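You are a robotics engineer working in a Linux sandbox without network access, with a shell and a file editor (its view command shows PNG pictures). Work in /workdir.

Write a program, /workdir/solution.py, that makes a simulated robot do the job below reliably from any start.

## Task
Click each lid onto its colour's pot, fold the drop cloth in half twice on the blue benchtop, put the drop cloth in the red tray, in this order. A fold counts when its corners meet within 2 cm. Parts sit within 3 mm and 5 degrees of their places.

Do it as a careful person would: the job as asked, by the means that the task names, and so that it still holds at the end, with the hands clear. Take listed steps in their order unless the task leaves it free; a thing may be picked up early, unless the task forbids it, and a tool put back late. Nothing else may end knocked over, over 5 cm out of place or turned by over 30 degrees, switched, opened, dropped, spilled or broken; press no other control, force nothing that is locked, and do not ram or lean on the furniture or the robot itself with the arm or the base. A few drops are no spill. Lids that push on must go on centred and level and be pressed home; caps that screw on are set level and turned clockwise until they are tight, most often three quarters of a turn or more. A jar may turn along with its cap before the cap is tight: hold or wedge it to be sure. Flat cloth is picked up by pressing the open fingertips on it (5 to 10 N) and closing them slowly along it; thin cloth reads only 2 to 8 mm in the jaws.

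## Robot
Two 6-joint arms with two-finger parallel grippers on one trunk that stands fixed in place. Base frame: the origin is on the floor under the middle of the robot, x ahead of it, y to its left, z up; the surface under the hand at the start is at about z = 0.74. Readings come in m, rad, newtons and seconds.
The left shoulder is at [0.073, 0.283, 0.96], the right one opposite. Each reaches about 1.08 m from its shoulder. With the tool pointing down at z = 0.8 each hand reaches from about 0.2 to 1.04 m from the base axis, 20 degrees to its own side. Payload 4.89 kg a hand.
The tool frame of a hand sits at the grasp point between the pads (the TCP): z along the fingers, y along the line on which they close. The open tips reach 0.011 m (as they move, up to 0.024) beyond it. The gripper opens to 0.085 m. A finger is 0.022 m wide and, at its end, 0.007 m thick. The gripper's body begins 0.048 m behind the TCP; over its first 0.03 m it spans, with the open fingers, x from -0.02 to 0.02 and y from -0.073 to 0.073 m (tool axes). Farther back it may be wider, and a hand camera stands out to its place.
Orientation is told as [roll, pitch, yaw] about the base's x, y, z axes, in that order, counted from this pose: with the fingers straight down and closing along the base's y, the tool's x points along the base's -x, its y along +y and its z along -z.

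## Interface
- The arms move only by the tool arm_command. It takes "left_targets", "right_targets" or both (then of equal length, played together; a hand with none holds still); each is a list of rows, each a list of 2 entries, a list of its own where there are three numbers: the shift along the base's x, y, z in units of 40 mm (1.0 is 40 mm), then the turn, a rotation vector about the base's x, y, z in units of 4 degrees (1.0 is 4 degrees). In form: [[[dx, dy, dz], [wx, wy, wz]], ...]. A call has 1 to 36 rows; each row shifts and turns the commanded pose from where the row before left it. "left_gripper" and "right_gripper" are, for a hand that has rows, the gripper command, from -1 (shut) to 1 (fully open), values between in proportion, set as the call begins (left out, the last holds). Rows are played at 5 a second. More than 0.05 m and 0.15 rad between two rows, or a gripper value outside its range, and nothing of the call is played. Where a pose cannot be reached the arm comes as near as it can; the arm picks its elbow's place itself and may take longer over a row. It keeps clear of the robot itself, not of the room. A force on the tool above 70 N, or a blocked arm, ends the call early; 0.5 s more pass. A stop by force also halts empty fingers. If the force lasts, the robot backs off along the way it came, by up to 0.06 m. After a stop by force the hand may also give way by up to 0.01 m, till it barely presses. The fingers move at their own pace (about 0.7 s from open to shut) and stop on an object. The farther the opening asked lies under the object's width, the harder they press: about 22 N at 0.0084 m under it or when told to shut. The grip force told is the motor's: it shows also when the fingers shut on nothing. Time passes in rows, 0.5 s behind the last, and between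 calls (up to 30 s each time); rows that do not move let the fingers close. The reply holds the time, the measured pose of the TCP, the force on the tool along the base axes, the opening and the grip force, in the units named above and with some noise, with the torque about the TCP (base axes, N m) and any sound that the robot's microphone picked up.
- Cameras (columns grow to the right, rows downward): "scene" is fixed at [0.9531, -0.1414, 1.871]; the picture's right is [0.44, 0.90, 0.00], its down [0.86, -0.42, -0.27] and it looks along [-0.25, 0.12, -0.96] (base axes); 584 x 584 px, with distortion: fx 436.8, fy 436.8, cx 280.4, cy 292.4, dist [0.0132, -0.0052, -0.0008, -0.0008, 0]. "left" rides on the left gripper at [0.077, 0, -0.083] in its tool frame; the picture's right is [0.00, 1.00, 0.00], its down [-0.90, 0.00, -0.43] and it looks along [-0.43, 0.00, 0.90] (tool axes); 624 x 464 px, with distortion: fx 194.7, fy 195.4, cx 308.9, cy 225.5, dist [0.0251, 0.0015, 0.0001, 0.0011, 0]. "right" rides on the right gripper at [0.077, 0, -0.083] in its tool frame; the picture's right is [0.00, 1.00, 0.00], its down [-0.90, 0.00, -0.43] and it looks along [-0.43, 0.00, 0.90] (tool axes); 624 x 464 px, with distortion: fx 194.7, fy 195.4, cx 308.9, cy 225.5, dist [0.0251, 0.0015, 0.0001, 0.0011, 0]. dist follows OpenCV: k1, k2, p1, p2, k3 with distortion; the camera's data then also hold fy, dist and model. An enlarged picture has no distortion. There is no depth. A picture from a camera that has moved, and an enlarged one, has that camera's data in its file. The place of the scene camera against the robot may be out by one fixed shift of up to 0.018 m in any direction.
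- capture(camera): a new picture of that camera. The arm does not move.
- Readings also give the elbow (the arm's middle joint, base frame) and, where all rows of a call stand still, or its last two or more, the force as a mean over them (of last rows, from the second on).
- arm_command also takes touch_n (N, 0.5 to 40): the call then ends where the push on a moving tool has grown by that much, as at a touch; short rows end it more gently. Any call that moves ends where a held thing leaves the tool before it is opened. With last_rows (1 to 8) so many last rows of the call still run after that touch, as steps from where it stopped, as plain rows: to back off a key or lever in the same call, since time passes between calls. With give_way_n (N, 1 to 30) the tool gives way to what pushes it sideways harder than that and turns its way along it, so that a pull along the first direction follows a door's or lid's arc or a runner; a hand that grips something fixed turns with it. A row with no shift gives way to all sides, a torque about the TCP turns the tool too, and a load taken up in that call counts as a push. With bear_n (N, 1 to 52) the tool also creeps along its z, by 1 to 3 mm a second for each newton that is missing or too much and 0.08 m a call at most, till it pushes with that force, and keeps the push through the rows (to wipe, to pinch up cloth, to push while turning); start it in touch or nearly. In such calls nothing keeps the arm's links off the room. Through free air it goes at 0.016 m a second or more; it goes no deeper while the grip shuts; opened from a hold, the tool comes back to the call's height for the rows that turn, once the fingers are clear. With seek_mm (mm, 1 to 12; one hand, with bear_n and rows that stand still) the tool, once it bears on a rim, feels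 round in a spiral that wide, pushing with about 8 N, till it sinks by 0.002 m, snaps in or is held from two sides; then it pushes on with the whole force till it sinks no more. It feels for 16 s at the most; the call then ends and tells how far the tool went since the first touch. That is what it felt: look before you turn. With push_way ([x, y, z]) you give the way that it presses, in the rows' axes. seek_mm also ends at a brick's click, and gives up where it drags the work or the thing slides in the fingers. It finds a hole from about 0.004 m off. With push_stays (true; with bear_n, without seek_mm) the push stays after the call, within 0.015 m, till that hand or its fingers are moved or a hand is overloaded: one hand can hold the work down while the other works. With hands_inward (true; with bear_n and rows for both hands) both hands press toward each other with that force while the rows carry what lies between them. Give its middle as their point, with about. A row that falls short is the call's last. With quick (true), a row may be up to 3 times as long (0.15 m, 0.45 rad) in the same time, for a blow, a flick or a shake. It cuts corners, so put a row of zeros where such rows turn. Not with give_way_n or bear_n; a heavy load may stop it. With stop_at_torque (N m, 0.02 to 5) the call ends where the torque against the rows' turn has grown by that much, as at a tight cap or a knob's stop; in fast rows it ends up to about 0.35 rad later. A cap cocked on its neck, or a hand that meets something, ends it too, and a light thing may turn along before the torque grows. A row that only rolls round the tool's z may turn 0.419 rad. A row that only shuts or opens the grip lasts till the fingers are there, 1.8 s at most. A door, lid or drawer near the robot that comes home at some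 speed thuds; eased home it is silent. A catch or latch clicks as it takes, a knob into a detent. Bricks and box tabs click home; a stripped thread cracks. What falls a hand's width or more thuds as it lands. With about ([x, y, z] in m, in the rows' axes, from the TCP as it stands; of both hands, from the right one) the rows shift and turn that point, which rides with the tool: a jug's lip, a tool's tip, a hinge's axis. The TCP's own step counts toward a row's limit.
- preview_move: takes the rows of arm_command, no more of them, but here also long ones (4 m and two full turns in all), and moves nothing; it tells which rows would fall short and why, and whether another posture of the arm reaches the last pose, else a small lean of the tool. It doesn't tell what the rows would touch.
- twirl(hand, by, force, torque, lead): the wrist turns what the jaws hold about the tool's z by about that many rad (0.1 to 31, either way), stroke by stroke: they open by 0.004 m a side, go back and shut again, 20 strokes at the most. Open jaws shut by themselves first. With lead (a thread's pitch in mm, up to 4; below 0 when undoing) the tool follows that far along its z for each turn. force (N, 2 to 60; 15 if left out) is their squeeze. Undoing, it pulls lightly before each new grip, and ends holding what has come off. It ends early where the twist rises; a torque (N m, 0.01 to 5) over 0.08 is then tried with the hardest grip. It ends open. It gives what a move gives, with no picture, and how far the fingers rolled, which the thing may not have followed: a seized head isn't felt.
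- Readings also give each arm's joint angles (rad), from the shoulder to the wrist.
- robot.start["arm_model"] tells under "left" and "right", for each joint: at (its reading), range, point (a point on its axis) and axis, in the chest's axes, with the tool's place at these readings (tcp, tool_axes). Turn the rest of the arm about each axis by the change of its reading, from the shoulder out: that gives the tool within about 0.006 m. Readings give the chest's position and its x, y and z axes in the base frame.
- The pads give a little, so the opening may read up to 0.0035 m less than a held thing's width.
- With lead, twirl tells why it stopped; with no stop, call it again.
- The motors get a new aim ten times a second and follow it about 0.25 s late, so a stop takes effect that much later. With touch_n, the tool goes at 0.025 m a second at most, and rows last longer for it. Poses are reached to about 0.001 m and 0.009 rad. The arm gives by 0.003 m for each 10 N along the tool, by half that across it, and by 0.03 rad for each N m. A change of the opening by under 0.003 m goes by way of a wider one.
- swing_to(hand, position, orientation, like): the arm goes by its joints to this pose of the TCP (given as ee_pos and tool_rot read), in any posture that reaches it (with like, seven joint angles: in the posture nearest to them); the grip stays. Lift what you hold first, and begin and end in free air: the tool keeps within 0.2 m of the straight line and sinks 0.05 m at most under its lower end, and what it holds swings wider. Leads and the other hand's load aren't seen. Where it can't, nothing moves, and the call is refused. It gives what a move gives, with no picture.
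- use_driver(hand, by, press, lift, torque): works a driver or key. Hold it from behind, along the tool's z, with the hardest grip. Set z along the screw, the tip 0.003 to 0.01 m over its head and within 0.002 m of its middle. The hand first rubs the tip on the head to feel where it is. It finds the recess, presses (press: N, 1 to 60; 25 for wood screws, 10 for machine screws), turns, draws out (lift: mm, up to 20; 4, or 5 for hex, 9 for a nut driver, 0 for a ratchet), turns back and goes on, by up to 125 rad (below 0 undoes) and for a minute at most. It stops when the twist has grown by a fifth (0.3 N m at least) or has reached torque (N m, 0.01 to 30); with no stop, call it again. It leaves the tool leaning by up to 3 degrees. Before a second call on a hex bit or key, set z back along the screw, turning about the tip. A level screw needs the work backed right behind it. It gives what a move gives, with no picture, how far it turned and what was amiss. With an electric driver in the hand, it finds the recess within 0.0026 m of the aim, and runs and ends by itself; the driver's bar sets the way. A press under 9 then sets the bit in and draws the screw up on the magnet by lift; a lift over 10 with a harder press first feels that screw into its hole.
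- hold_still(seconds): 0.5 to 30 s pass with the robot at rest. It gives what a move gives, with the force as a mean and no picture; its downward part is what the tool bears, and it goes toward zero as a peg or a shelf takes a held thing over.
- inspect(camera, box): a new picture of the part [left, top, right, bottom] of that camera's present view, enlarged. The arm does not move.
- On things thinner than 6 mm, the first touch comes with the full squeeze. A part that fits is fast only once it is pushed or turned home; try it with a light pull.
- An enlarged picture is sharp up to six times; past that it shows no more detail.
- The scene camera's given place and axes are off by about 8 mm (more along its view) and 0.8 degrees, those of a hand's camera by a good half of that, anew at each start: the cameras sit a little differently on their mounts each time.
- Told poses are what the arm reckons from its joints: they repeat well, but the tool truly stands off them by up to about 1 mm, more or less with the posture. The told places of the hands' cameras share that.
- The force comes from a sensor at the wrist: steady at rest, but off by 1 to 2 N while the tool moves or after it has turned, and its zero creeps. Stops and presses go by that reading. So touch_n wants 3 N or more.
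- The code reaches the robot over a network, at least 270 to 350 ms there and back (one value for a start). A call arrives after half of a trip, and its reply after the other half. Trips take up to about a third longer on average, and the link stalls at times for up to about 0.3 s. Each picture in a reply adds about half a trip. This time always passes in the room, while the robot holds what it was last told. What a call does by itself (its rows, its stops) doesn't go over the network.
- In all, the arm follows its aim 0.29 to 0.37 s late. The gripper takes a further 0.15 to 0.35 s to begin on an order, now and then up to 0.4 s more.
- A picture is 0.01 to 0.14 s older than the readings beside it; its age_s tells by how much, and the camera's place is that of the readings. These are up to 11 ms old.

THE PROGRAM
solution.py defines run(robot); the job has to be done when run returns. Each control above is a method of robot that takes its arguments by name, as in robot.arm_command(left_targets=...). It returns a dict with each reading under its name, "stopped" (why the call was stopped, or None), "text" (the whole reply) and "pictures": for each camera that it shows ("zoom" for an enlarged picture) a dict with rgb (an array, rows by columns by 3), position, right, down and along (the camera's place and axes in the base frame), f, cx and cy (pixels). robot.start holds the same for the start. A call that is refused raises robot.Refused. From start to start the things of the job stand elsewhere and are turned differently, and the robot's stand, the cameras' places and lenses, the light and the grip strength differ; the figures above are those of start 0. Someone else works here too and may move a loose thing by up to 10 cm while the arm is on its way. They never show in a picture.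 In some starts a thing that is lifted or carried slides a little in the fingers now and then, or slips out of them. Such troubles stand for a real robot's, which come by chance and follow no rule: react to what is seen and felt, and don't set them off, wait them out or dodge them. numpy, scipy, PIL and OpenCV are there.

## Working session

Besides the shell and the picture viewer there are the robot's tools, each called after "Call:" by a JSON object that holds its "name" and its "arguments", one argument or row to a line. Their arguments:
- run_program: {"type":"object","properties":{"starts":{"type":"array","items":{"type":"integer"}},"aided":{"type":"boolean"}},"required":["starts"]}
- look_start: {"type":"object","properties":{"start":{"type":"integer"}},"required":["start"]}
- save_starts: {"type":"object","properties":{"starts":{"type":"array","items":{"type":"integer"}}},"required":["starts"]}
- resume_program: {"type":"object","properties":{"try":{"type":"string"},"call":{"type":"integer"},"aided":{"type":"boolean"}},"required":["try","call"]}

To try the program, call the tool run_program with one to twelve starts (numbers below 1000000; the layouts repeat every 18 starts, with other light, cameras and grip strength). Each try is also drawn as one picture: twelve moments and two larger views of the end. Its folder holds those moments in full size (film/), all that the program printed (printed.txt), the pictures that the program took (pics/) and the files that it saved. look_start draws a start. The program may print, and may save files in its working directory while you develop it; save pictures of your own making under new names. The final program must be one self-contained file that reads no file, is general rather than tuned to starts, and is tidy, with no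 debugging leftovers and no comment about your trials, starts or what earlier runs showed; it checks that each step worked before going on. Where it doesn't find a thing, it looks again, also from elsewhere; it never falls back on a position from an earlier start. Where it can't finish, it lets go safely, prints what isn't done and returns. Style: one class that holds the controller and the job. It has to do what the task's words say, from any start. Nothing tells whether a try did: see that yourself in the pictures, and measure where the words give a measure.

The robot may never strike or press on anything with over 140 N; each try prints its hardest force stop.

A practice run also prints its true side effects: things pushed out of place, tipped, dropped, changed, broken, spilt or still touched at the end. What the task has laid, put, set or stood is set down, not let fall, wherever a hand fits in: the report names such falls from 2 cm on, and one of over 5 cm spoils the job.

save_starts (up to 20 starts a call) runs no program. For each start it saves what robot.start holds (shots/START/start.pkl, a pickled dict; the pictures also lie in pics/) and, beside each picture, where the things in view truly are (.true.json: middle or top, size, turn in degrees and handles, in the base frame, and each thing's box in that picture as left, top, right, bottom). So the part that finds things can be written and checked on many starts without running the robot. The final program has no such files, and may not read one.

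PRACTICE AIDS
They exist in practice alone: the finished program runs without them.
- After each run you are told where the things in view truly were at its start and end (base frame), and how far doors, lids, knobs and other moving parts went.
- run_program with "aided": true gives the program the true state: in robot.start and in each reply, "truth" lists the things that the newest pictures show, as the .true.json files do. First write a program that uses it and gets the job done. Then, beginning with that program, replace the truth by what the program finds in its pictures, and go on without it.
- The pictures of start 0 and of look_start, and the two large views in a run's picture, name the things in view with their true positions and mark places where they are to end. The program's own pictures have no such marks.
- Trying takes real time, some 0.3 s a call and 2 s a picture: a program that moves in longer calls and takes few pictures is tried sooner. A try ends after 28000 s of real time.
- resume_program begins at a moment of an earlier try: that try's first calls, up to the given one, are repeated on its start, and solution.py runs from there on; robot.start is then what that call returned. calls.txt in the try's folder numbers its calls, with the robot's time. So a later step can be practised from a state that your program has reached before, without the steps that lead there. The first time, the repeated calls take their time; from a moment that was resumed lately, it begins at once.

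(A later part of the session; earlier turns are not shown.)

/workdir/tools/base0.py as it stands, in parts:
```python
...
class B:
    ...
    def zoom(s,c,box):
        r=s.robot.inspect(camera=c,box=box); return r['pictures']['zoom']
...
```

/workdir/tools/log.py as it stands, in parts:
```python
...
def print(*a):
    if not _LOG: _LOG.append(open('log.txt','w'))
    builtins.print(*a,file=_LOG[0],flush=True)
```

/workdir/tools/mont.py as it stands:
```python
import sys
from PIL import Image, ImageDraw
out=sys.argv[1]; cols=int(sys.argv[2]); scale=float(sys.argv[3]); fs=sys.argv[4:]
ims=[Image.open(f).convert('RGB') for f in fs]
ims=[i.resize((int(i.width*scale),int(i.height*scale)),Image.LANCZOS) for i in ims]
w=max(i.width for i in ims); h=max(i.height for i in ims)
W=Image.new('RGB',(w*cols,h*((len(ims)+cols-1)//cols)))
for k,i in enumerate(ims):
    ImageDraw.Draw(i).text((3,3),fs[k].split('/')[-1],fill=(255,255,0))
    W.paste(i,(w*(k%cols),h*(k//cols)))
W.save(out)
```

View /workdir/runs/072_start2012/film.png

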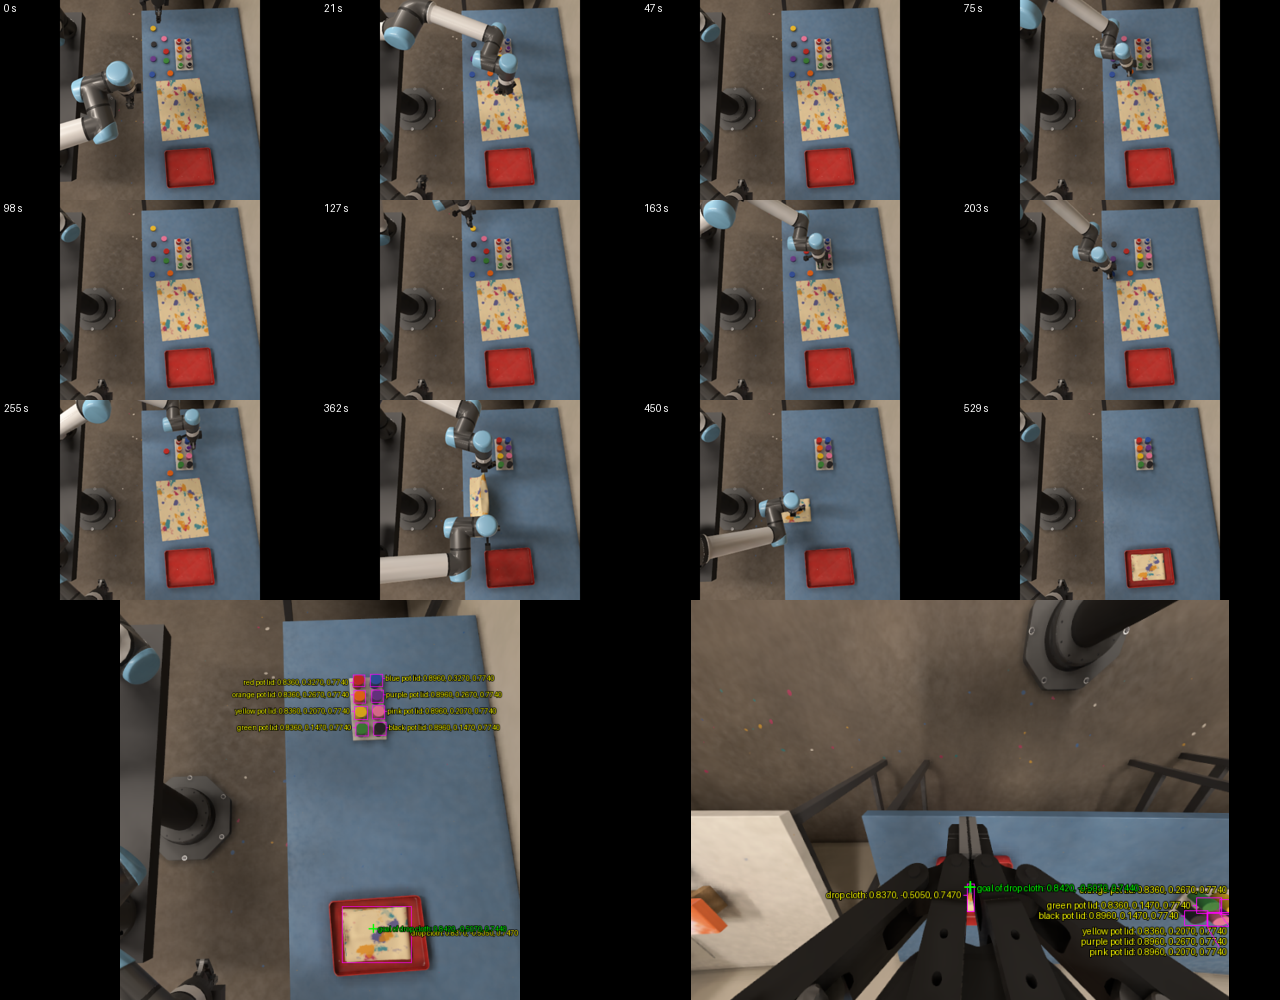

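View /workdir/runs/072_start2020/film.png

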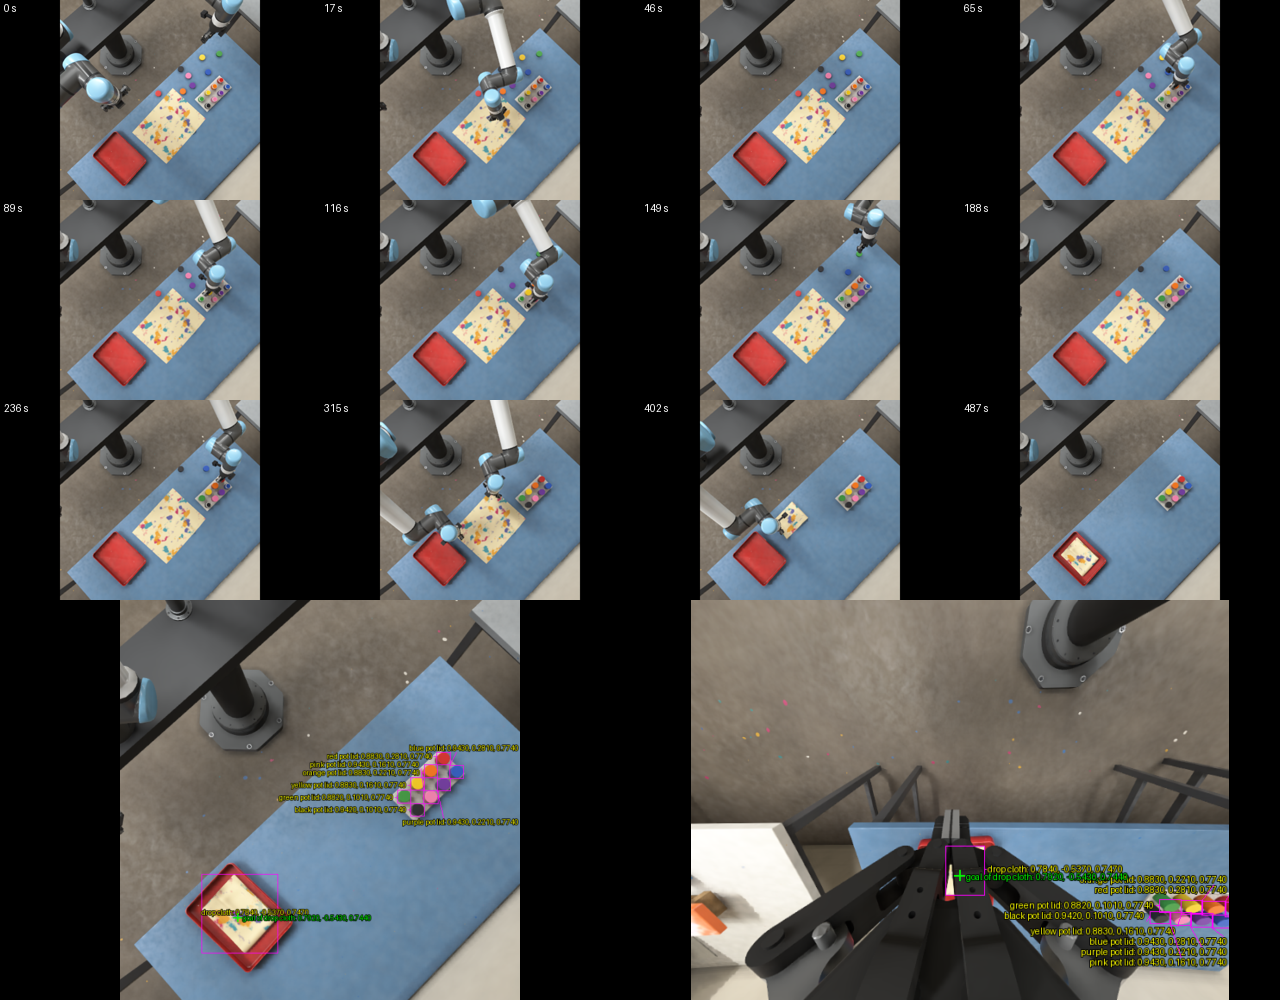

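Call:
{"name": "run_program", "arguments": {
  "starts": [2024,2025,2026,2027,2028,2029,3000,3001,3002,3003,3004,3005]
}}

```text
start 2024: the program ran to its end; ended at 448 s after 235 calls; force stops 0; side effects: none; picture: runs/073_start2024/film.png
truly, at the start (base frame, m): red pot lid middle [0.75, 0.335, 0.746], turned 8.0 degrees; orange pot lid middle [0.667, 0.346, 0.746], turned 110.0 degrees; yellow pot lid middle [0.639, 0.487, 0.746], turned -50.0 degrees; green pot lid middle [0.744, 0.454, 0.746], turned 30.0 degrees; blue pot lid middle [0.719, 0.536, 0.746], turned 115.0 degrees; purple pot lid middle [0.684, 0.255, 0.746], turned 57.0 degrees; pink pot lid middle [0.924, 0.596, 0.746], turned 174.0 degrees; black pot lid middle [0.599, 0.23, 0.746], turned 4.0 degrees; drop cloth middle [0.764, 0.006, 0.741], its own corners [[0.602, 0.194, 0.741], [0.628, -0.202, 0.741], [0.925, -0.178, 0.741], [0.898, 0.208, 0.741]], 100% lying open; blue benchtop top [0.935, 0.05, 0.74], turned 0.0 degrees; cloth tray top [0.785, -0.374, 0.744], turned -104.0 degrees; paint pot set middle [0.865, 0.385, 0.758], turned -90.0 degrees
truly, at the end (base frame, m): red pot lid middle [0.835, 0.476, 0.774], turned 8.0 degrees; orange pot lid middle [0.835, 0.416, 0.774], turned 110.0 degrees; yellow pot lid middle [0.835, 0.356, 0.774], turned -50.0 degrees; green pot lid middle [0.835, 0.296, 0.774], turned 30.0 degrees; blue pot lid middle [0.895, 0.476, 0.774], turned 115.0 degrees; purple pot lid middle [0.895, 0.416, 0.774], turned 57.0 degrees; pink pot lid middle [0.895, 0.356, 0.774], turned 174.0 degrees; black pot lid middle [0.895, 0.296, 0.774], turned 34.0 degrees; drop cloth middle [0.78, -0.37, 0.748], its own corners [[0.699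, -0.281, 0.748], [0.711, -0.275, 0.746], [0.708, -0.279, 0.745], [0.703, -0.282, 0.752]], 27% lying open; blue benchtop top [0.935, 0.05, 0.74], turned 0.0 degrees; cloth tray top [0.786, -0.374, 0.744], turned -104.0 degrees
The lids are on, and the cloth lies folded twice in the tray.

start 2025: the program ran to its end; ended at 503 s after 264 calls; force stops 0; side effects: none; picture: runs/073_start2025/film.png
truly, at the start (base frame, m): red pot lid middle [0.739, 0.282, 0.746], turned 44.0 degrees; orange pot lid middle [0.662, 0.086, 0.746], turned -109.0 degrees; yellow pot lid middle [0.607, 0.192, 0.746], turned 15.0 degrees; green pot lid middle [0.834, 0.391, 0.746], turned 146.0 degrees; blue pot lid middle [0.638, 0.279, 0.746], turned -44.0 degrees; purple pot lid middle [0.764, 0.169, 0.746], turned 1.0 degrees; pink pot lid middle [0.751, 0.443, 0.746], turned 40.0 degrees; black pot lid middle [0.751, 0.08, 0.746], turned -91.0 degrees; drop cloth middle [0.82, -0.191, 0.741], its own corners [[0.651, -0.009, 0.741], [0.692, -0.404, 0.741], [0.987, -0.37, 0.741], [0.947, 0.016, 0.741]], 100% lying open; blue benchtop top [0.935, -0.15, 0.74], turned 0.0 degrees; cloth tray top [0.876, -0.541, 0.744], turned -86.0 degrees; paint pot set middle [0.865, 0.185, 0.758], turned -90.0 degrees
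truly, at the end (base frame, m): red pot lid middle [0.837, 0.278, 0.774], turned 44.0 degrees; orange pot lid middle [0.837, 0.218, 0.774], turned -108.0 degrees; yellow pot lid middle [0.838, 0.158, 0.774], turned 16.0 degrees; green pot lid middle [0.838, 0.098, 0.774], turned 153.0 degrees; blue pot lid middle [0.897, 0.278, 0.774], turned -43.0 degrees; purple pot lid middle [0.897, 0.218, 0.774], turned 1.0 degrees; pink pot lid middle [0.898, 0.158, 0.774], turned 41.0 degrees; black pot lid middle [0.898, 0.098, 0.774], turned -90.0 degrees; drop cloth middle [0.877, -0.531, 0.749], its own corners [[0.771, -0.476, 0.748], [0.77, -0.478, 0.747], [0.771, -0.479, 0.745], [0.777, -0.474, 0.751]], 26% lying open; blue benchtop top [0.935, -0.15, 0.74], turned 0.0 degrees; cloth tray top [0.876, -0.541, 0.744], turned -86.0 degrees
Looking again, since a lid slipped out of the fingers.
The lids are on, and the cloth lies folded twice in the tray.

start 2026: the program ran to its end; ended at 488 s after 265 calls; force stops 0; side effects: none; picture: runs/073_start2026/film.png
truly, at the start (base frame, m): red pot lid middle [0.843, 0.256, 0.746], turned -10.0 degrees; orange pot lid middle [0.772, 0.198, 0.746], turned -2.0 degrees; yellow pot lid middle [0.763, 0.435, 0.746], turned -83.0 degrees; green pot lid middle [0.847, 0.441, 0.746], turned 105.0 degrees; blue pot lid middle [0.959, 0.529, 0.746], turned -135.0 degrees; purple pot lid middle [0.711, 0.19, 0.746], turned -4.0 degrees; pink pot lid middle [0.739, 0.508, 0.746], turned -122.0 degrees; black pot lid middle [0.864, 0.357, 0.746], turned -118.0 degrees; drop cloth middle [0.917, -0.023, 0.741], its own corners [[0.755, 0.166, 0.741], [0.78, -0.23, 0.741], [1.077, -0.208, 0.741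], [1.052, 0.179, 0.741]], 100% lying open; blue benchtop top [1.035, 0.0, 0.74], turned 0.0 degrees; cloth tray top [0.886, -0.409, 0.744], turned -81.0 degrees
truly, at the end (base frame, m): red pot lid middle [0.936, 0.426, 0.774], turned -10.0 degrees; orange pot lid middle [0.936, 0.366, 0.774], turned 78.0 degrees; yellow pot lid middle [0.936, 0.306, 0.774], turned -82.0 degrees; green pot lid middle [0.936, 0.246, 0.774], turned 104.0 degrees; blue pot lid middle [0.996, 0.427, 0.774], turned -135.0 degrees; purple pot lid middle [0.996, 0.367, 0.774], turned -4.0 degrees; pink pot lid middle [0.996, 0.307, 0.774], turned -122.0 degrees; black pot lid middle [0.996, 0.247, 0.774], turned -118.0 degrees; drop cloth middle [0.877, -0.408, 0.747], its own corners [[0.77, -0.353, 0.748], [0.773, -0.349, 0.747], [0.774, -0.354, 0.745], [0.775, -0.353, 0.752]], 26% lying open; blue benchtop top [1.035, 0.0, 0.74], turned 0.0 degrees; cloth tray top [0.886, -0.409, 0.744], turned -81.0 degrees
The lids are on, and the cloth lies folded twice in the tray.

start 2027: the program ran to its end; ended at 495 s after 255 calls; force stops 0; side effects: none; picture: runs/073_start2027/film.png
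truly, at the start (base frame, m): red pot lid middle [0.76, 0.223, 0.746], turned 19.0 degrees; orange pot lid middle [0.807, 0.299, 0.746], turned -18.0 degrees; yellow pot lid middle [0.677, 0.225, 0.746], turned -80.0 degrees; green pot lid middle [0.687, 0.435, 0.746], turned -104.0 degrees; blue pot lid middle [0.664, 0.297, 0.746], turned -4.0 degrees; purple pot lid middle [0.744, 0.308, 0.746], turned -179.0 degrees; pink pot lid middle [0.785, 0.443, 0.746], turned -18.0 degrees; black pot lid middle [0.789, 0.529, 0.746], turned 45.0 degrees; drop cloth middle [0.85, -0.028, 0.741], its own corners [[0.687, 0.16, 0.741], [0.715, -0.236, 0.741], [1.011, -0.212, 0.741], [0.984, 0.174, 0.741]], 100% lying open; blue benchtop top [0.985, 0.0, 0.74], turned 0.0 degrees; cloth tray top [0.845, -0.408, 0.744], turned -114.0 degrees
truly, at the end (base frame, m): red pot lid middle [0.887, 0.426, 0.774], turned 19.0 degrees; orange pot lid middle [0.886, 0.366, 0.774], turned -19.0 degrees; yellow pot lid middle [0.886, 0.306, 0.774], turned -79.0 degrees; green pot lid middle [0.885, 0.246, 0.774], turned -104.0 degrees; blue pot lid middle [0.947, 0.426, 0.774], turned -5.0 degrees; purple pot lid middle [0.946, 0.366, 0.774], turned -179.0 degrees; pink pot lid middle [0.946, 0.306, 0.774], turned -18.0 degrees; black pot lid middle [0.945, 0.246, 0.774], turned 45.0 degrees; drop cloth middle [0.848, -0.403, 0.747], its own corners [[0.785, -0.301, 0.749], [0.788, -0.298, 0.746], [0.787, -0.302, 0.745], [0.79, -0.304, 0.752]], 26% lying open; blue benchtop top [0.985, 0.0, 0.74], turned 0.0 degrees; cloth tray top [0.845, -0.408, 0.744], turned -114.0 degrees
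The lids are on, and the cloth lies folded twice in the tray.

start 2028: the program ran to its end; ended at 520 s after 263 calls; force stops 0; side effects: none; picture: runs/073_start2028/film.png
truly, at the start (base frame, m): red pot lid middle [0.695, 0.322, 0.746], turned -108.0 degrees; orange pot lid middle [0.636, 0.142, 0.746], turned -159.0 degrees; yellow pot lid middle [0.665, 0.409, 0.746], turned -71.0 degrees; green pot lid middle [0.711, 0.251, 0.746], turned -22.0 degrees; blue pot lid middle [0.634, 0.214, 0.746], turned 66.0 degrees; purple pot lid middle [0.71, 0.105, 0.746], turned -48.0 degrees; pink pot lid middle [0.93, 0.445, 0.746], turned 13.0 degrees; black pot lid middle [0.63, 0.28, 0.746], turned -4.0 degrees; drop cloth middle [0.764, -0.133, 0.741], its own corners [[0.592, 0.047, 0.741], [0.639, -0.348, 0.741], [0.934, -0.309, 0.741], [0.887, 0.076, 0.741]], 100% lying open; blue benchtop top [0.935, -0.1, 0.74], turned 0.0 degrees; cloth tray top [0.875, -0.538, 0.744], turned -99.0 degrees; paint pot set middle [0.865, 0.235, 0.758], turned -90.0 degrees
truly, at the end (base frame, m): red pot lid middle [0.834, 0.324, 0.774], turned -108.0 degrees; orange pot lid middle [0.834, 0.264, 0.774], turned -158.0 degrees; yellow pot lid middle [0.834, 0.204, 0.774], turned -75.0 degrees; green pot lid middle [0.834, 0.144, 0.774], turned -25.0 degrees; blue pot lid middle [0.894, 0.323, 0.774], turned 106.0 degrees; purple pot lid middle [0.894, 0.263, 0.774], turned -47.0 degrees; pink pot lid middle [0.894, 0.203, 0.774], turned 13.0 degrees; black pot lid middle [0.894, 0.143, 0.774], turned -4.0 degrees; drop cloth middle [0.868, -0.533, 0.747], its own corners [[0.782, -0.449, 0.75], [0.784, -0.446, 0.746], [0.785, -0.449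, 0.745], [0.788, -0.451, 0.753]], 26% lying open; blue benchtop top [0.935, -0.1, 0.74], turned 0.0 degrees; cloth tray top [0.875, -0.538, 0.744], turned -99.0 degrees
Looking again, since a lid slipped out of the fingers.
The lids are on, and the cloth lies folded twice in the tray.

start 2029: the program ran to its end; ended at 453 s after 233 calls; force stops 0; side effects: none; picture: runs/073_start2029/film.png
truly, at the start (base frame, m): red pot lid middle [0.615, 0.26, 0.746], turned -79.0 degrees; orange pot lid middle [0.63, 0.364, 0.746], turned -10.0 degrees; yellow pot lid middle [0.632, 0.433, 0.746], turned 131.0 degrees; green pot lid middle [0.631, 0.529, 0.746], turned 51.0 degrees; blue pot lid middle [0.739, 0.294, 0.746], turned -99.0 degrees; purple pot lid middle [0.707, 0.2, 0.746], turned 118.0 degrees; pink pot lid middle [0.727, 0.376, 0.746], turned -140.0 degrees; black pot lid middle [0.775, 0.532, 0.746], turned 120.0 degrees; drop cloth middle [0.786, -0.043, 0.741], its own corners [[0.622, 0.144, 0.741], [0.652, -0.252, 0.741], [0.948, -0.227, 0.741], [0.919, 0.16, 0.741]], 100% lying open; blue benchtop top [0.935, 0.0, 0.74], turned 0.0 degrees; cloth tray top [0.896, -0.389, 0.744], turned -111.0 degrees; paint pot set middle [0.865, 0.335, 0.758], turned -90.0 degrees
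truly, at the end (base frame, m): red pot lid middle [0.834, 0.427, 0.774], turned -79.0 degrees; orange pot lid middle [0.834, 0.367, 0.774], turned -49.0 degrees; yellow pot lid middle [0.834, 0.307, 0.774], turned 132.0 degrees; green pot lid middle [0.834, 0.247, 0.774], turned 50.0 degrees; blue pot lid middle [0.894, 0.428, 0.774], turned -99.0 degrees; purple pot lid middle [0.894, 0.368, 0.774], turned 118.0 degrees; pink pot lid middle [0.894, 0.308, 0.774], turned -140.0 degrees; black pot lid middle [0.894, 0.248, 0.774], turned 120.0 degrees; drop cloth middle [0.899, -0.379, 0.747], its own corners [[0.83, -0.281, 0.749], [0.832, -0.279, 0.746], [0.834, -0.282, 0.745], [0.837, -0.283, 0.752]], 26% lying open; blue benchtop top [0.935, 0.0, 0.74], turned 0.0 degrees; cloth tray top [0.896, -0.389, 0.744], turned -111.0 degrees
The lids are on, and the cloth lies folded twice in the tray.

start 3000: the program ran to its end; ended at 474 s after 246 calls; force stops 0; side effects: none; picture: runs/073_start3000/film.png
truly, at the start (base frame, m): red pot lid middle [0.695, 0.322, 0.746], turned -108.0 degrees; orange pot lid middle [0.636, 0.142, 0.746], turned -159.0 degrees; yellow pot lid middle [0.665, 0.409, 0.746], turned -71.0 degrees; green pot lid middle [0.711, 0.251, 0.746], turned -22.0 degrees; blue pot lid middle [0.634, 0.214, 0.746], turned 66.0 degrees; purple pot lid middle [0.71, 0.105, 0.746], turned -48.0 degrees; pink pot lid middle [0.93, 0.445, 0.746], turned 13.0 degrees; black pot lid middle [0.63, 0.28, 0.746], turned -4.0 degrees; drop cloth middle [0.764, -0.133, 0.741], its own corners [[0.592, 0.047, 0.741], [0.639, -0.348, 0.741], [0.934, -0.309, 0.741], [0.887, 0.076, 0.741]], 100% lying open; blue benchtop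 top [0.935, -0.1, 0.74], turned 0.0 degrees; cloth tray top [0.875, -0.538, 0.744], turned -99.0 degrees; paint pot set middle [0.865, 0.235, 0.758], turned -90.0 degrees
truly, at the end (base frame, m): red pot lid middle [0.837, 0.326, 0.774], turned -107.0 degrees; orange pot lid middle [0.837, 0.266, 0.774], turned -158.0 degrees; yellow pot lid middle [0.837, 0.206, 0.774], turned -71.0 degrees; green pot lid middle [0.837, 0.146, 0.774], turned -22.0 degrees; blue pot lid middle [0.897, 0.326, 0.774], turned 106.0 degrees; purple pot lid middle [0.897, 0.266, 0.774], turned -18.0 degrees; pink pot lid middle [0.897, 0.206, 0.774], turned 13.0 degrees; black pot lid middle [0.897, 0.146, 0.774], turned -5.0 degrees; drop cloth middle [0.874, -0.537, 0.75], its own corners [[0.781, -0.462, 0.749], [0.793, -0.451, 0.745], [0.781, -0.459, 0.745], [0.791, -0.462, 0.753]], 26% lying open; blue benchtop top [0.935, -0.1, 0.74], turned 0.0 degrees; cloth tray top [0.875, -0.538, 0.744], turned -99.0 degrees
The lids are on, and the cloth lies folded twice in the tray.

start 3001: the program ran to its end; ended at 450 s after 233 calls; force stops 0; side effects: none; picture: runs/073_start3001/film.png
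truly, at the start (base frame, m): red pot lid middle [0.615, 0.26, 0.746], turned -79.0 degrees; orange pot lid middle [0.63, 0.364, 0.746], turned -10.0 degrees; yellow pot lid middle [0.632, 0.433, 0.746], turned 131.0 degrees; green pot lid middle [0.631, 0.529, 0.746], turned 51.0 degrees; blue pot lid middle [0.739, 0.294, 0.746], turned -99.0 degrees; purple pot lid middle [0.707, 0.2, 0.746], turned 118.0 degrees; pink pot lid middle [0.727, 0.376, 0.746], turned -140.0 degrees; black pot lid middle [0.775, 0.532, 0.746], turned 120.0 degrees; drop cloth middle [0.786, -0.043, 0.741], its own corners [[0.622, 0.144, 0.741], [0.652, -0.252, 0.741], [0.948, -0.227, 0.741], [0.919, 0.16, 0.741]], 100% lying open; blue benchtop top [0.935, 0.0, 0.74], turned 0.0 degrees; cloth tray top [0.896, -0.389, 0.744], turned -111.0 degrees; red tray middle [0.896, -0.389, 0.755], turned -111.0 degrees; paint pot set middle [0.865, 0.335, 0.758], turned -90.0 degrees
truly, at the end (base frame, m): red pot lid middle [0.835, 0.426, 0.774], turned -79.0 degrees; orange pot lid middle [0.836, 0.366, 0.774], turned -49.0 degrees; yellow pot lid middle [0.836, 0.306, 0.774], turned 131.0 degrees; green pot lid middle [0.836, 0.246, 0.774], turned 51.0 degrees; blue pot lid middle [0.895, 0.426, 0.774], turned -99.0 degrees; purple pot lid middle [0.896, 0.366, 0.774], turned 118.0 degrees; pink pot lid middle [0.896, 0.306, 0.774], turned -140.0 degrees; black pot lid middle [0.896, 0.246, 0.774], turned 120.0 degrees; drop cloth middle [0.896, -0.38, 0.747], its own corners [[0.829, -0.282, 0.751], [0.832, -0.278, 0.747], [0.831, -0.28, 0.745], [0.834, -0.284, 0.752]], 26% lying open; blue benchtop top [0.935, 0.0, 0.74], turned 0.0 degrees; cloth tray top [0.896, -0.389, 0.744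], turned -111.0 degrees
The lids are on, and the cloth lies folded twice in the tray.

start 3002: the program ran to its end; ended at 448 s after 233 calls; force stops 0; side effects: none; picture: runs/073_start3002/film.png
truly, at the start (base frame, m): red pot lid middle [0.742, 0.259, 0.746], turned 114.0 degrees; orange pot lid middle [0.763, 0.097, 0.746], turned 101.0 degrees; yellow pot lid middle [0.658, 0.442, 0.746], turned -97.0 degrees; green pot lid middle [0.741, 0.189, 0.746], turned 13.0 degrees; blue pot lid middle [0.64, 0.093, 0.746], turned 123.0 degrees; purple pot lid middle [0.65, 0.207, 0.746], turned 177.0 degrees; pink pot lid middle [0.733, 0.358, 0.746], turned -9.0 degrees; black pot lid middle [0.659, 0.317, 0.746], turned -163.0 degrees; drop cloth middle [0.826, -0.143, 0.741], its own corners [[0.664, 0.045, 0.741], [0.69, -0.351, 0.741], [0.987, -0.328, 0.741], [0.96, 0.059, 0.741]], 100% lying open; blue benchtop top [0.935, -0.1, 0.74], turned 0.0 degrees; cloth tray top [0.842, -0.507, 0.744], turned -88.0 degrees; paint pot set middle [0.865, 0.235, 0.758], turned -90.0 degrees
truly, at the end (base frame, m): red pot lid middle [0.837, 0.327, 0.774], turned 154.0 degrees; orange pot lid middle [0.837, 0.267, 0.774], turned 101.0 degrees; yellow pot lid middle [0.837, 0.207, 0.774], turned -97.0 degrees; green pot lid middle [0.837, 0.147, 0.774], turned 14.0 degrees; blue pot lid middle [0.897, 0.327, 0.774], turned 127.0 degrees; purple pot lid middle [0.897, 0.267, 0.774], turned 178.0 degrees; pink pot lid middle [0.897, 0.207, 0.774], turned -9.0 degrees; black pot lid middle [0.897, 0.147, 0.774], turned -162.0 degrees; drop cloth middle [0.835, -0.506, 0.747], its own corners [[0.736, -0.44, 0.75], [0.738, -0.434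, 0.746], [0.738, -0.436, 0.745], [0.741, -0.441, 0.753]], 26% lying open; blue benchtop top [0.935, -0.1, 0.74], turned 0.0 degrees; cloth tray top [0.842, -0.507, 0.744], turned -88.0 degrees
The lids are on, and the cloth lies folded twice in the tray.

start 3003: the program ran to its end; ended at 458 s after 234 calls; force stops 0; side effects: none; picture: runs/073_start3003/film.png
truly, at the start (base frame, m): red pot lid middle [0.674, 0.118, 0.746], turned 93.0 degrees; orange pot lid middle [0.615, 0.143, 0.746], turned -4.0 degrees; yellow pot lid middle [0.648, 0.213, 0.746], turned -69.0 degrees; green pot lid middle [0.607, 0.009, 0.746], turned 169.0 degrees; blue pot lid middle [0.76, 0.204, 0.746], turned 113.0 degrees; purple pot lid middle [0.744, 0.104, 0.746], turned 33.0 degrees; pink pot lid middle [0.685, 0.421, 0.746], turned 78.0 degrees; black pot lid middle [0.701, 0.3, 0.746], turned 46.0 degrees; drop cloth middle [0.809, -0.193, 0.741], its own corners [[0.642, -0.009, 0.741], [0.678, -0.404, 0.741], [0.974, -0.374, 0.741], [0.938, 0.013, 0.741]], 100% lying open; blue benchtop top [0.935, -0.15, 0.74], turned 0.0 degrees; cloth tray top [0.853, -0.557, 0.744], turned -88.0 degrees; red tray middle [0.853, -0.557, 0.755], turned -88.0 degrees; paint pot set middle [0.865, 0.185, 0.758], turned -90.0 degrees
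truly, at the end (base frame, m): red pot lid middle [0.839, 0.269, 0.774], turned 93.0 degrees; orange pot lid middle [0.838, 0.209, 0.774], turned -5.0 degrees; yellow pot lid middle [0.838, 0.149, 0.774], turned -70.0 degrees; green pot lid middle [0.837, 0.089, 0.774], turned 171.0 degrees; blue pot lid middle [0.899, 0.269, 0.774], turned 117.0 degrees; purple pot lid middle [0.898, 0.209, 0.774], turned 32.0 degrees; pink pot lid middle [0.898, 0.149, 0.774], turned 78.0 degrees; black pot lid middle [0.897, 0.089, 0.774], turned 46.0 degrees; drop cloth middle [0.846, -0.549, 0.747], its own corners [[0.747, -0.48, 0.752], [0.748, -0.481, 0.747], [0.749, -0.484, 0.745], [0.752, -0.48, 0.753]], 27% lying open; blue benchtop top [0.935, -0.15, 0.74], turned 0.0 degrees; cloth tray top [0.853, -0.557, 0.744], turned -88.0 degrees
The lids are on, and the cloth lies folded twice in the tray.

start 3004: the program ran to its end; ended at 471 s after 253 calls; force stops 0; side effects: none; picture: runs/073_start3004/film.png
truly, at the start (base frame, m): red pot lid middle [0.755, 0.17, 0.746], turned 15.0 degrees; orange pot lid middle [0.613, 0.212, 0.746], turned -37.0 degrees; yellow pot lid middle [0.673, 0.071, 0.746], turned -12.0 degrees; green pot lid middle [0.853, 0.376, 0.746], turned 32.0 degrees; blue pot lid middle [0.65, 0.139, 0.746], turned -169.0 degrees; purple pot lid middle [0.747, 0.067, 0.746], turned 25.0 degrees; pink pot lid middle [0.677, 0.398, 0.746], turned 114.0 degrees; black pot lid middle [0.771, 0.346, 0.746], turned 65.0 degrees; drop cloth middle [0.784, -0.201, 0.741], its own corners [[0.62, -0.014, 0.741], [0.65, -0.41, 0.741], [0.946, -0.384, 0.741], [0.917, 0.002, 0.741]], 100% lying open; blue benchtop top [0.935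, -0.15, 0.74], turned 0.0 degrees; cloth tray top [0.762, -0.546, 0.744], turned -91.0 degrees; red tray middle [0.762, -0.546, 0.755], turned -91.0 degrees
truly, at the end (base frame, m): red pot lid middle [0.836, 0.271, 0.774], turned 15.0 degrees; orange pot lid middle [0.837, 0.211, 0.774], turned -36.0 degrees; yellow pot lid middle [0.838, 0.151, 0.774], turned -25.0 degrees; green pot lid middle [0.839, 0.091, 0.774], turned 27.0 degrees; blue pot lid middle [0.896, 0.272, 0.774], turned -170.0 degrees; purple pot lid middle [0.897, 0.212, 0.774], turned 26.0 degrees; pink pot lid middle [0.898, 0.152, 0.774], turned 117.0 degrees; black pot lid middle [0.899, 0.092, 0.774], turned 65.0 degrees; drop cloth middle [0.759, -0.538, 0.747], its own corners [[0.661, -0.469, 0.749], [0.663, -0.466, 0.747], [0.664, -0.468, 0.745], [0.668, -0.467, 0.752]], 26% lying open; blue benchtop top [0.935, -0.15, 0.74], turned 0.0 degrees; cloth tray top [0.762, -0.546, 0.744], turned -91.0 degrees; red tray middle [0.762, -0.546, 0.755], turned -91.0 degrees
The lids are on, and the cloth lies folded twice in the tray.

start 3005: the program ran to its end; ended at 453 s after 243 calls; force stops 0; side effects: none; picture: runs/073_start3005/film.png
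truly, at the start (base frame, m): red pot lid middle [0.703, 0.392, 0.746], turned -44.0 degrees; orange pot lid middle [0.669, 0.252, 0.746], turned 4.0 degrees; yellow pot lid middle [0.617, 0.329, 0.746], turned 27.0 degrees; green pot lid middle [0.866, 0.49, 0.746], turned 170.0 degrees; blue pot lid middle [0.617, 0.458, 0.746], turned 9.0 degrees; purple pot lid middle [0.61, 0.232, 0.746], turned -93.0 degrees; pink pot lid middle [0.695, 0.148, 0.746], turned -22.0 degrees; black pot lid middle [0.688, 0.321, 0.746], turned 22.0 degrees; drop cloth middle [0.86, -0.08, 0.741], its own corners [[0.703, 0.113, 0.741], [0.718, -0.284, 0.741], [1.015, -0.269, 0.741], [1.0, 0.118, 0.741]], 100% lying open; blue benchtop top [0.935, -0.05, 0.74], turned 0.0 degrees; cloth tray top [0.788, -0.458, 0.744], turned -91.0 degrees
truly, at the end (base frame, m): red pot lid middle [0.835, 0.375, 0.774], turned -44.0 degrees; orange pot lid middle [0.835, 0.315, 0.774], turned 15.0 degrees; yellow pot lid middle [0.836, 0.255, 0.774], turned 27.0 degrees; green pot lid middle [0.836, 0.195, 0.774], turned 170.0 degrees; blue pot lid middle [0.895, 0.375, 0.774], turned 9.0 degrees; purple pot lid middle [0.895, 0.315, 0.774], turned -100.0 degrees; pink pot lid middle [0.896, 0.255, 0.774], turned 9.0 degrees; black pot lid middle [0.896, 0.195, 0.774], turned 23.0 degrees; drop cloth middle [0.784, -0.452, 0.747], its own corners [[0.687, -0.383, 0.749], [0.69, -0.379, 0.746], [0.689, -0.382, 0.745], [0.693, -0.383, 0.753]], 26% lying open; blue benchtop top [0.935, -0.05, 0.74], turned 0.0 degrees; cloth tray top [0.788, -0.458, 0.744], turned -91.0 degrees
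The lids are on, and the cloth lies folded twice in the tray.
```

```bash
cd /workdir && python3 - <<'E'
import numpy as np, itertools
C={2024:[[0.699, -0.281, 0.748], [0.711, -0.275, 0.746], [0.708, -0.279, 0.745], [0.703, -0.282, 0.752]],
2025:[[0.771, -0.476, 0.748], [0.77, -0.478, 0.747], [0.771, -0.479, 0.745], [0.777, -0.474, 0.751]],
2026:[[0.77, -0.353, 0.748], [0.773, -0.349, 0.747], [0.774, -0.354, 0.745], [0.775, -0.353, 0.752]],
2027:[[0.785, -0.301, 0.749], [0.788, -0.298, 0.746], [0.787, -0.302, 0.745], [0.79, -0.304, 0.752]],
2028:[[0.782, -0.449, 0.75], [0.784, -0.446, 0.746], [0.785, -0.449, 0.745], [0.788, -0.451, 0.753]],
2029:[[0.83, -0.281, 0.749], [0.832, -0.279, 0.746], [0.834, -0.282, 0.745], [0.837, -0.283, 0.752]],
3000:[[0.781, -0.462, 0.749], [0.793, -0.451, 0.745], [0.781, -0.459, 0.745], [0.791, -0.462, 0.753]],
3001:[[0.829, -0.282, 0.751], [0.832, -0.278, 0.747], [0.831, -0.28, 0.745], [0.834, -0.284, 0.752]],
3002:[[0.736, -0.44, 0.75], [0.738, -0.434, 0.746], [0.738, -0.436, 0.745], [0.741, -0.441, 0.753]],
3003:[[0.747, -0.48, 0.752], [0.748, -0.481, 0.747], [0.749, -0.484, 0.745], [0.752, -0.48, 0.753]],
3004:[[0.661, -0.469, 0.749], [0.663, -0.466, 0.747], [0.664, -0.468, 0.745], [0.668, -0.467, 0.752]],
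3005:[[0.687, -0.383, 0.749], [0.69, -0.379, 0.746], [0.689, -0.382, 0.745], [0.693, -0.383, 0.753]]}
for k,c in C.items():
    c=np.array(c); print(k, round(1000*max(np.linalg.norm(a-b) for a,b in itertools.combinations(c,2)),1))
E
./py tools/mont.py /tmp/m.png 4 0.6 $(for d in runs/073_*; do ls $d/pics/*zoom.png | tail -1; done)
```

```text
2024 13.6
2025 9.8
2026 7.1
2027 8.7
2028 9.5
2029 8.8
3000 16.8
3001 8.6
3002 10.3
3003 9.4
3004 8.1
3005 9.0
```

View /tmp/m.png

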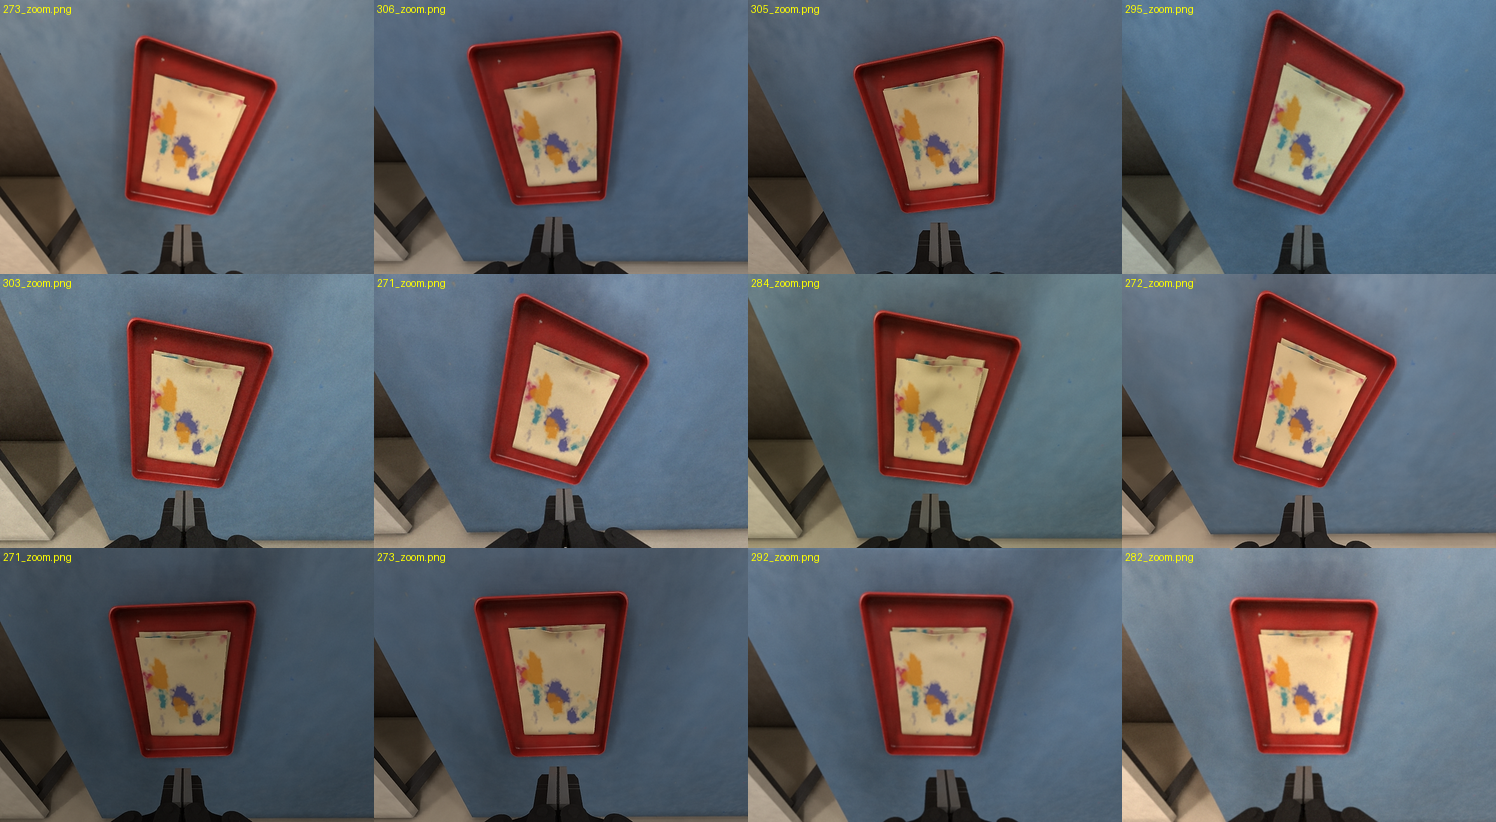

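```bash
cd /workdir && ./py - <<'E'
import cv2, glob, numpy as np
ims=[]
for s in (2025,3000):
    fs=sorted(glob.glob(f'runs/073_start{s}/pics/*zoom.png'))[-5:]
    row=[]
    for f in fs[1:]:
        im=cv2.imread(f); print(f, im.shape)
        im=cv2.resize(im,(620,462))
        im=im[20:440,120:520].copy()
        cv2.putText(im,f"{s} {f.split('/')[-1]}",(3,15),0,0.5,(0,255,255),1)
        row.append(im)
    ims.append(np.hstack(row))
cv2.imwrite('/tmp/m2.png',np.vstack(ims))
E
```

```text
runs/073_start2025/pics/260_zoom.png (458, 624, 3)
runs/073_start2025/pics/270_zoom.png (458, 624, 3)
runs/073_start2025/pics/295_zoom.png (458, 624, 3)
runs/073_start2025/pics/306_zoom.png (458, 624, 3)
runs/073_start3000/pics/237_zoom.png (458, 624, 3)
runs/073_start3000/pics/248_zoom.png (458, 624, 3)
runs/073_start3000/pics/272_zoom.png (458, 624, 3)
runs/073_start3000/pics/284_zoom.png (458, 624, 3)
```

View /tmp/m2.png

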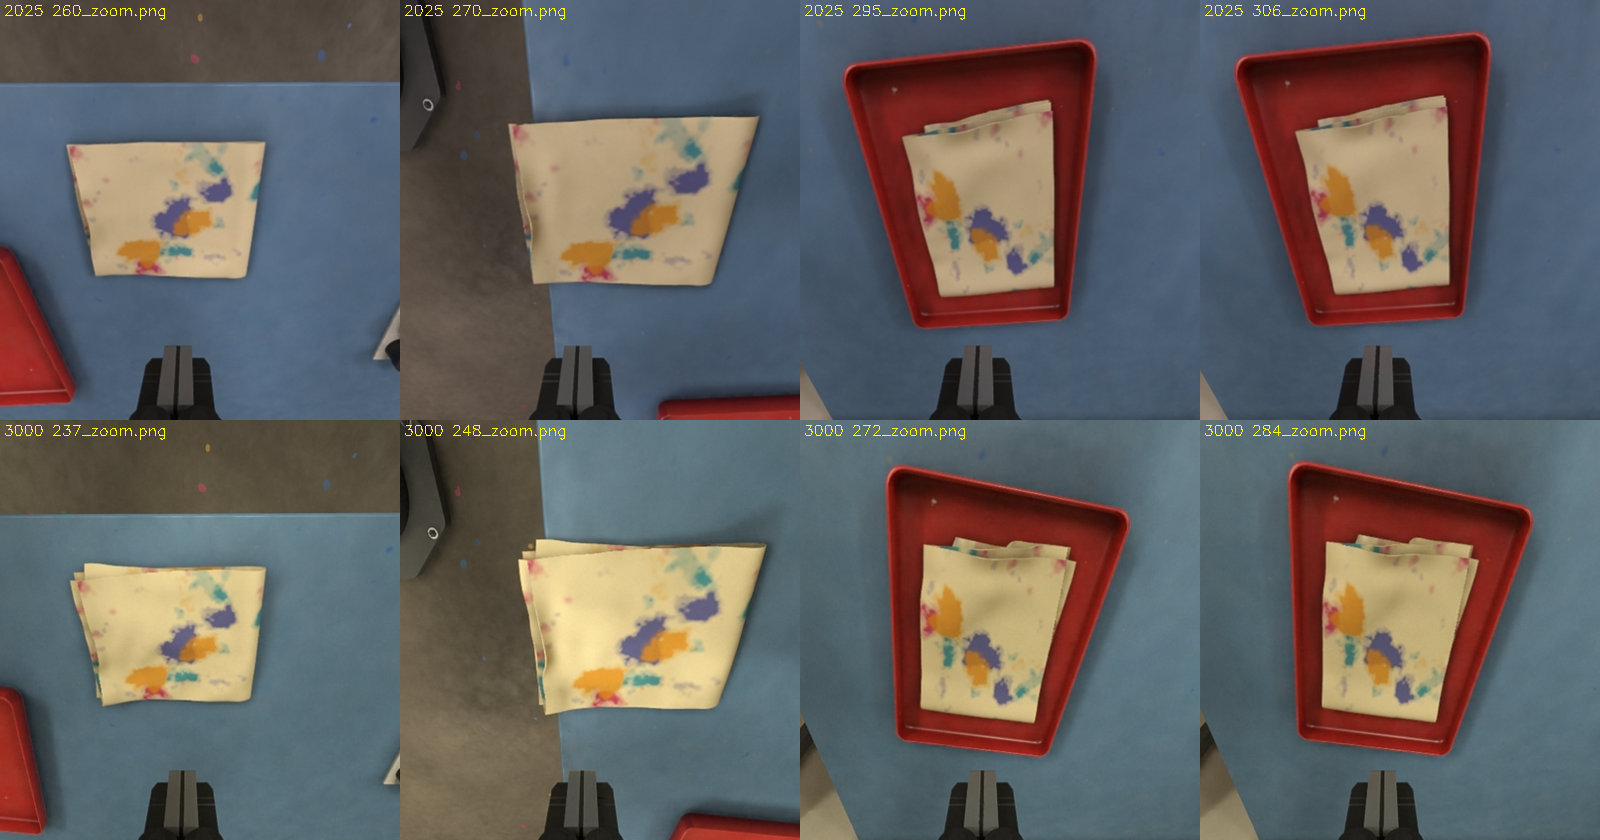

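```bash
cd /workdir && ./py tools/mont.py /tmp/m.png 6 0.42 $(for d in runs/072_* runs/041_*; do ls $d/pics/*zoom.png | tail -1; done); ls tools; cat mk; cat tools/dev.py; tail -45 runs/073_start2025/calls.txt | cut -c1-170
```

```text
base0.py
bt.py
cl.py
dev.py
e1.py
e10.py
e11.py
e12.py
e13.py
e14.py
e2.py
e3.py
e4.py
e5.py
e6.py
e7.py
e8.py
e9.py
f2.py
layouts.py
log.py
mont.py
off.py
pr.sh
queue.json
reach.py
res.sh
sel.py
sl.sh
sl2.sh
st.py
st2.py
sum.sh
tr.py
x0.py
x1.py
x2.py
x3.py
x4.py
x5.py
x6.py
x7.py
x8.py
x9.py
#!/bin/bash
cd /workdir; cat src/[a-z]_*.py "$@" > solution.py; python3 -m py_compile solution.py && wc -l solution.py


# ---------------- development wrapper: logs calls and truth, never feeds the truth to the job
import time, pickle, traceback, os, json
_F=open('log.txt','w'); _T={}; K={}
def _log(*a): print(*a,file=_F,flush=True)
def _s(x):
    if isinstance(x,dict):
        if 'rgb' in x: return '<pic>'
        return {k:_s(v) for k,v in x.items() if k!='hue'}
    if isinstance(x,np.ndarray): return np.round(x[...,:2] if x.ndim==2 else x,4).tolist()
    if isinstance(x,(list,tuple)): return [_s(v) for v in x]
    if isinstance(x,(float,np.floating)): return round(float(x),4)
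    if isinstance(x,np.bool_): return bool(x)
    return x
class _Robot:
    def __init__(s,r): s.r=r; s.start=r.start; s.Refused=r.Refused; s.n=0; s.job=None
    def __getattr__(s,name):
        def call(**k):
            s.n+=1; r=getattr(s.r,name)(**k)
            if name in('capture','inspect'):
                fresh={t['name']:t for t in r.get('truth') or []}; _T.update(fresh)
                extra=''
                if 'drop cloth' in fresh and s.job.pots and all(p['closed'] for p in s.job.pots):
                    c=np.array(fresh['drop cloth']['own_corners']); extra='CLOTH %s top %s'%((1000*(c-[0,0,.74])).round().astype(int).tolist(),fresh['drop cloth']['top_z'])
                _log(s.n,name,k['camera'],extra)
            elif name=='preview_move':
                if 'fall short' in r['text'] or s.n<12: _log(s.n,'preview',r['text'][:110])
            else:
                H=[h for h in HANDS if h+'_targets' in k]
                ex=[l[:150] for l in r['text'].split('\n') if not l.startswith(('left_','right_','chest','clock','left joints','right joints'))]
                _log(s.n,r['clock'],{a:_s(b) for a,b in k.items() if not a.endswith(('targets','gripper','push_way'))} or '',*['%s n%d %s F%s g%.0f op %.4f'%(h[0],len(k[h+'_targets']),r[h+'_ee_pos'],r[h+'_force'],r[h+'_finger_force'],r[h+'_opening']) for h in H],*ex,r['stopped'] if r['stopped'] and not any('stopped' in l for l in ex) else '')
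            return r
        return call
def _wrap(name):
    f=getattr(Job,name,None)
    if f is None: return
    def g(self,*a,**k):
        out=f(self,*a,**k); note=''
        if name=='disc_near' and out is not None:
            if a[3]>0: C=[np.array(t['centre']) for n,t in _T.items() if n.endswith('lid')]
            elif 'paint pot set' in _T: t=_T['paint pot set']; C=[t['centre']+turn(Z,t['yaw']+90)@[dx,dy,0] for dx in(-.03,.03) for dy in(-.09,-.03,.03,.09)]
            else: C=[]
            if C: note='ERR %s'%np.round(1000*min(((out-c)[:2] for c in C),key=np.linalg.norm),1).tolist()
        if name=='find_front' and 'blue benchtop' in _T: note='ERR %.1f'%(1000*(self.bench[0,0]+.35-_T['blue benchtop']['top'][0]))
        if name=='fit_mounts': pickle.dump(self.mount_error,open('mount.pkl','wb'))
        if name in('close_pots','fold_once','fold_again','survey'): pickle.dump({k:getattr(self,k) for k in self.__dict__ if k not in('robot','reply','aim','move')},open(name+'.pkl','wb')); note='call %d %s'%(self.robot.n,time.strftime('%H:%M:%S'))
        _log('=>',name,len(out) if name=='find_lids_and_pots' else _s(out),note); return out
    setattr(Job,name,g)
for _n in 'fit_mounts survey find_bench find_cloth find_tray find_lids_and_pots disc_near free_yaw close_pot close_pots fold_once fold_again put_in_tray strip_place pinch find_front scoop is_bare lower_edge corner_stays cloth_steps_done pat'.split(): _wrap(_n)
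def run(robot):
    R=_Robot(robot); J=R.job=Job(R); _log('START',time.strftime('%H:%M:%S'))
    try: _main(J)
    except Exception: _log(traceback.format_exc()); print('crashed')
    _log('END',time.strftime('%H:%M:%S'))
def _main(J): J.run()
220 414.9 s inspect
221 415.5 s preview_move
222 418.9 s arm_command
223 420.6 s arm_command
224 422.6 s arm_command
225 424.0 s arm_command
226 431.6 s arm_command
227 433.6 s arm_command
228 433.9 s preview_move
229 436.3 s arm_command
230 436.7 s inspect
231 437.2 s preview_move
232 441.4 s arm_command
233 443.8 s arm_command
234 445.6 s arm_command
235 448.5 s arm_command
236 453.5 s arm_command
237 453.9 s preview_move
238 462.1 s arm_command
239 463.2 s arm_command
240 463.6 s capture
241 464.3 s preview_move
242 464.6 s preview_move
243 465.0 s preview_move
244 465.4 s preview_move
245 465.8 s preview_move
246 466.1 s preview_move
247 472.9 s arm_command
248 474.5 s arm_command
249 476.0 s arm_command
250 477.6 s arm_command
251 478.0 s preview_move
252 482.8 s arm_command
253 483.2 s inspect
254 487.0 s arm_command
255 488.6 s arm_command
256 490.5 s arm_command
257 491.9 s arm_command
258 493.7 s arm_command
259 495.5 s arm_command
260 495.8 s preview_move
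261 496.1 s preview_move
262 498.7 s arm_command
263 499.1 s inspect
264 503.2 s arm_command
```

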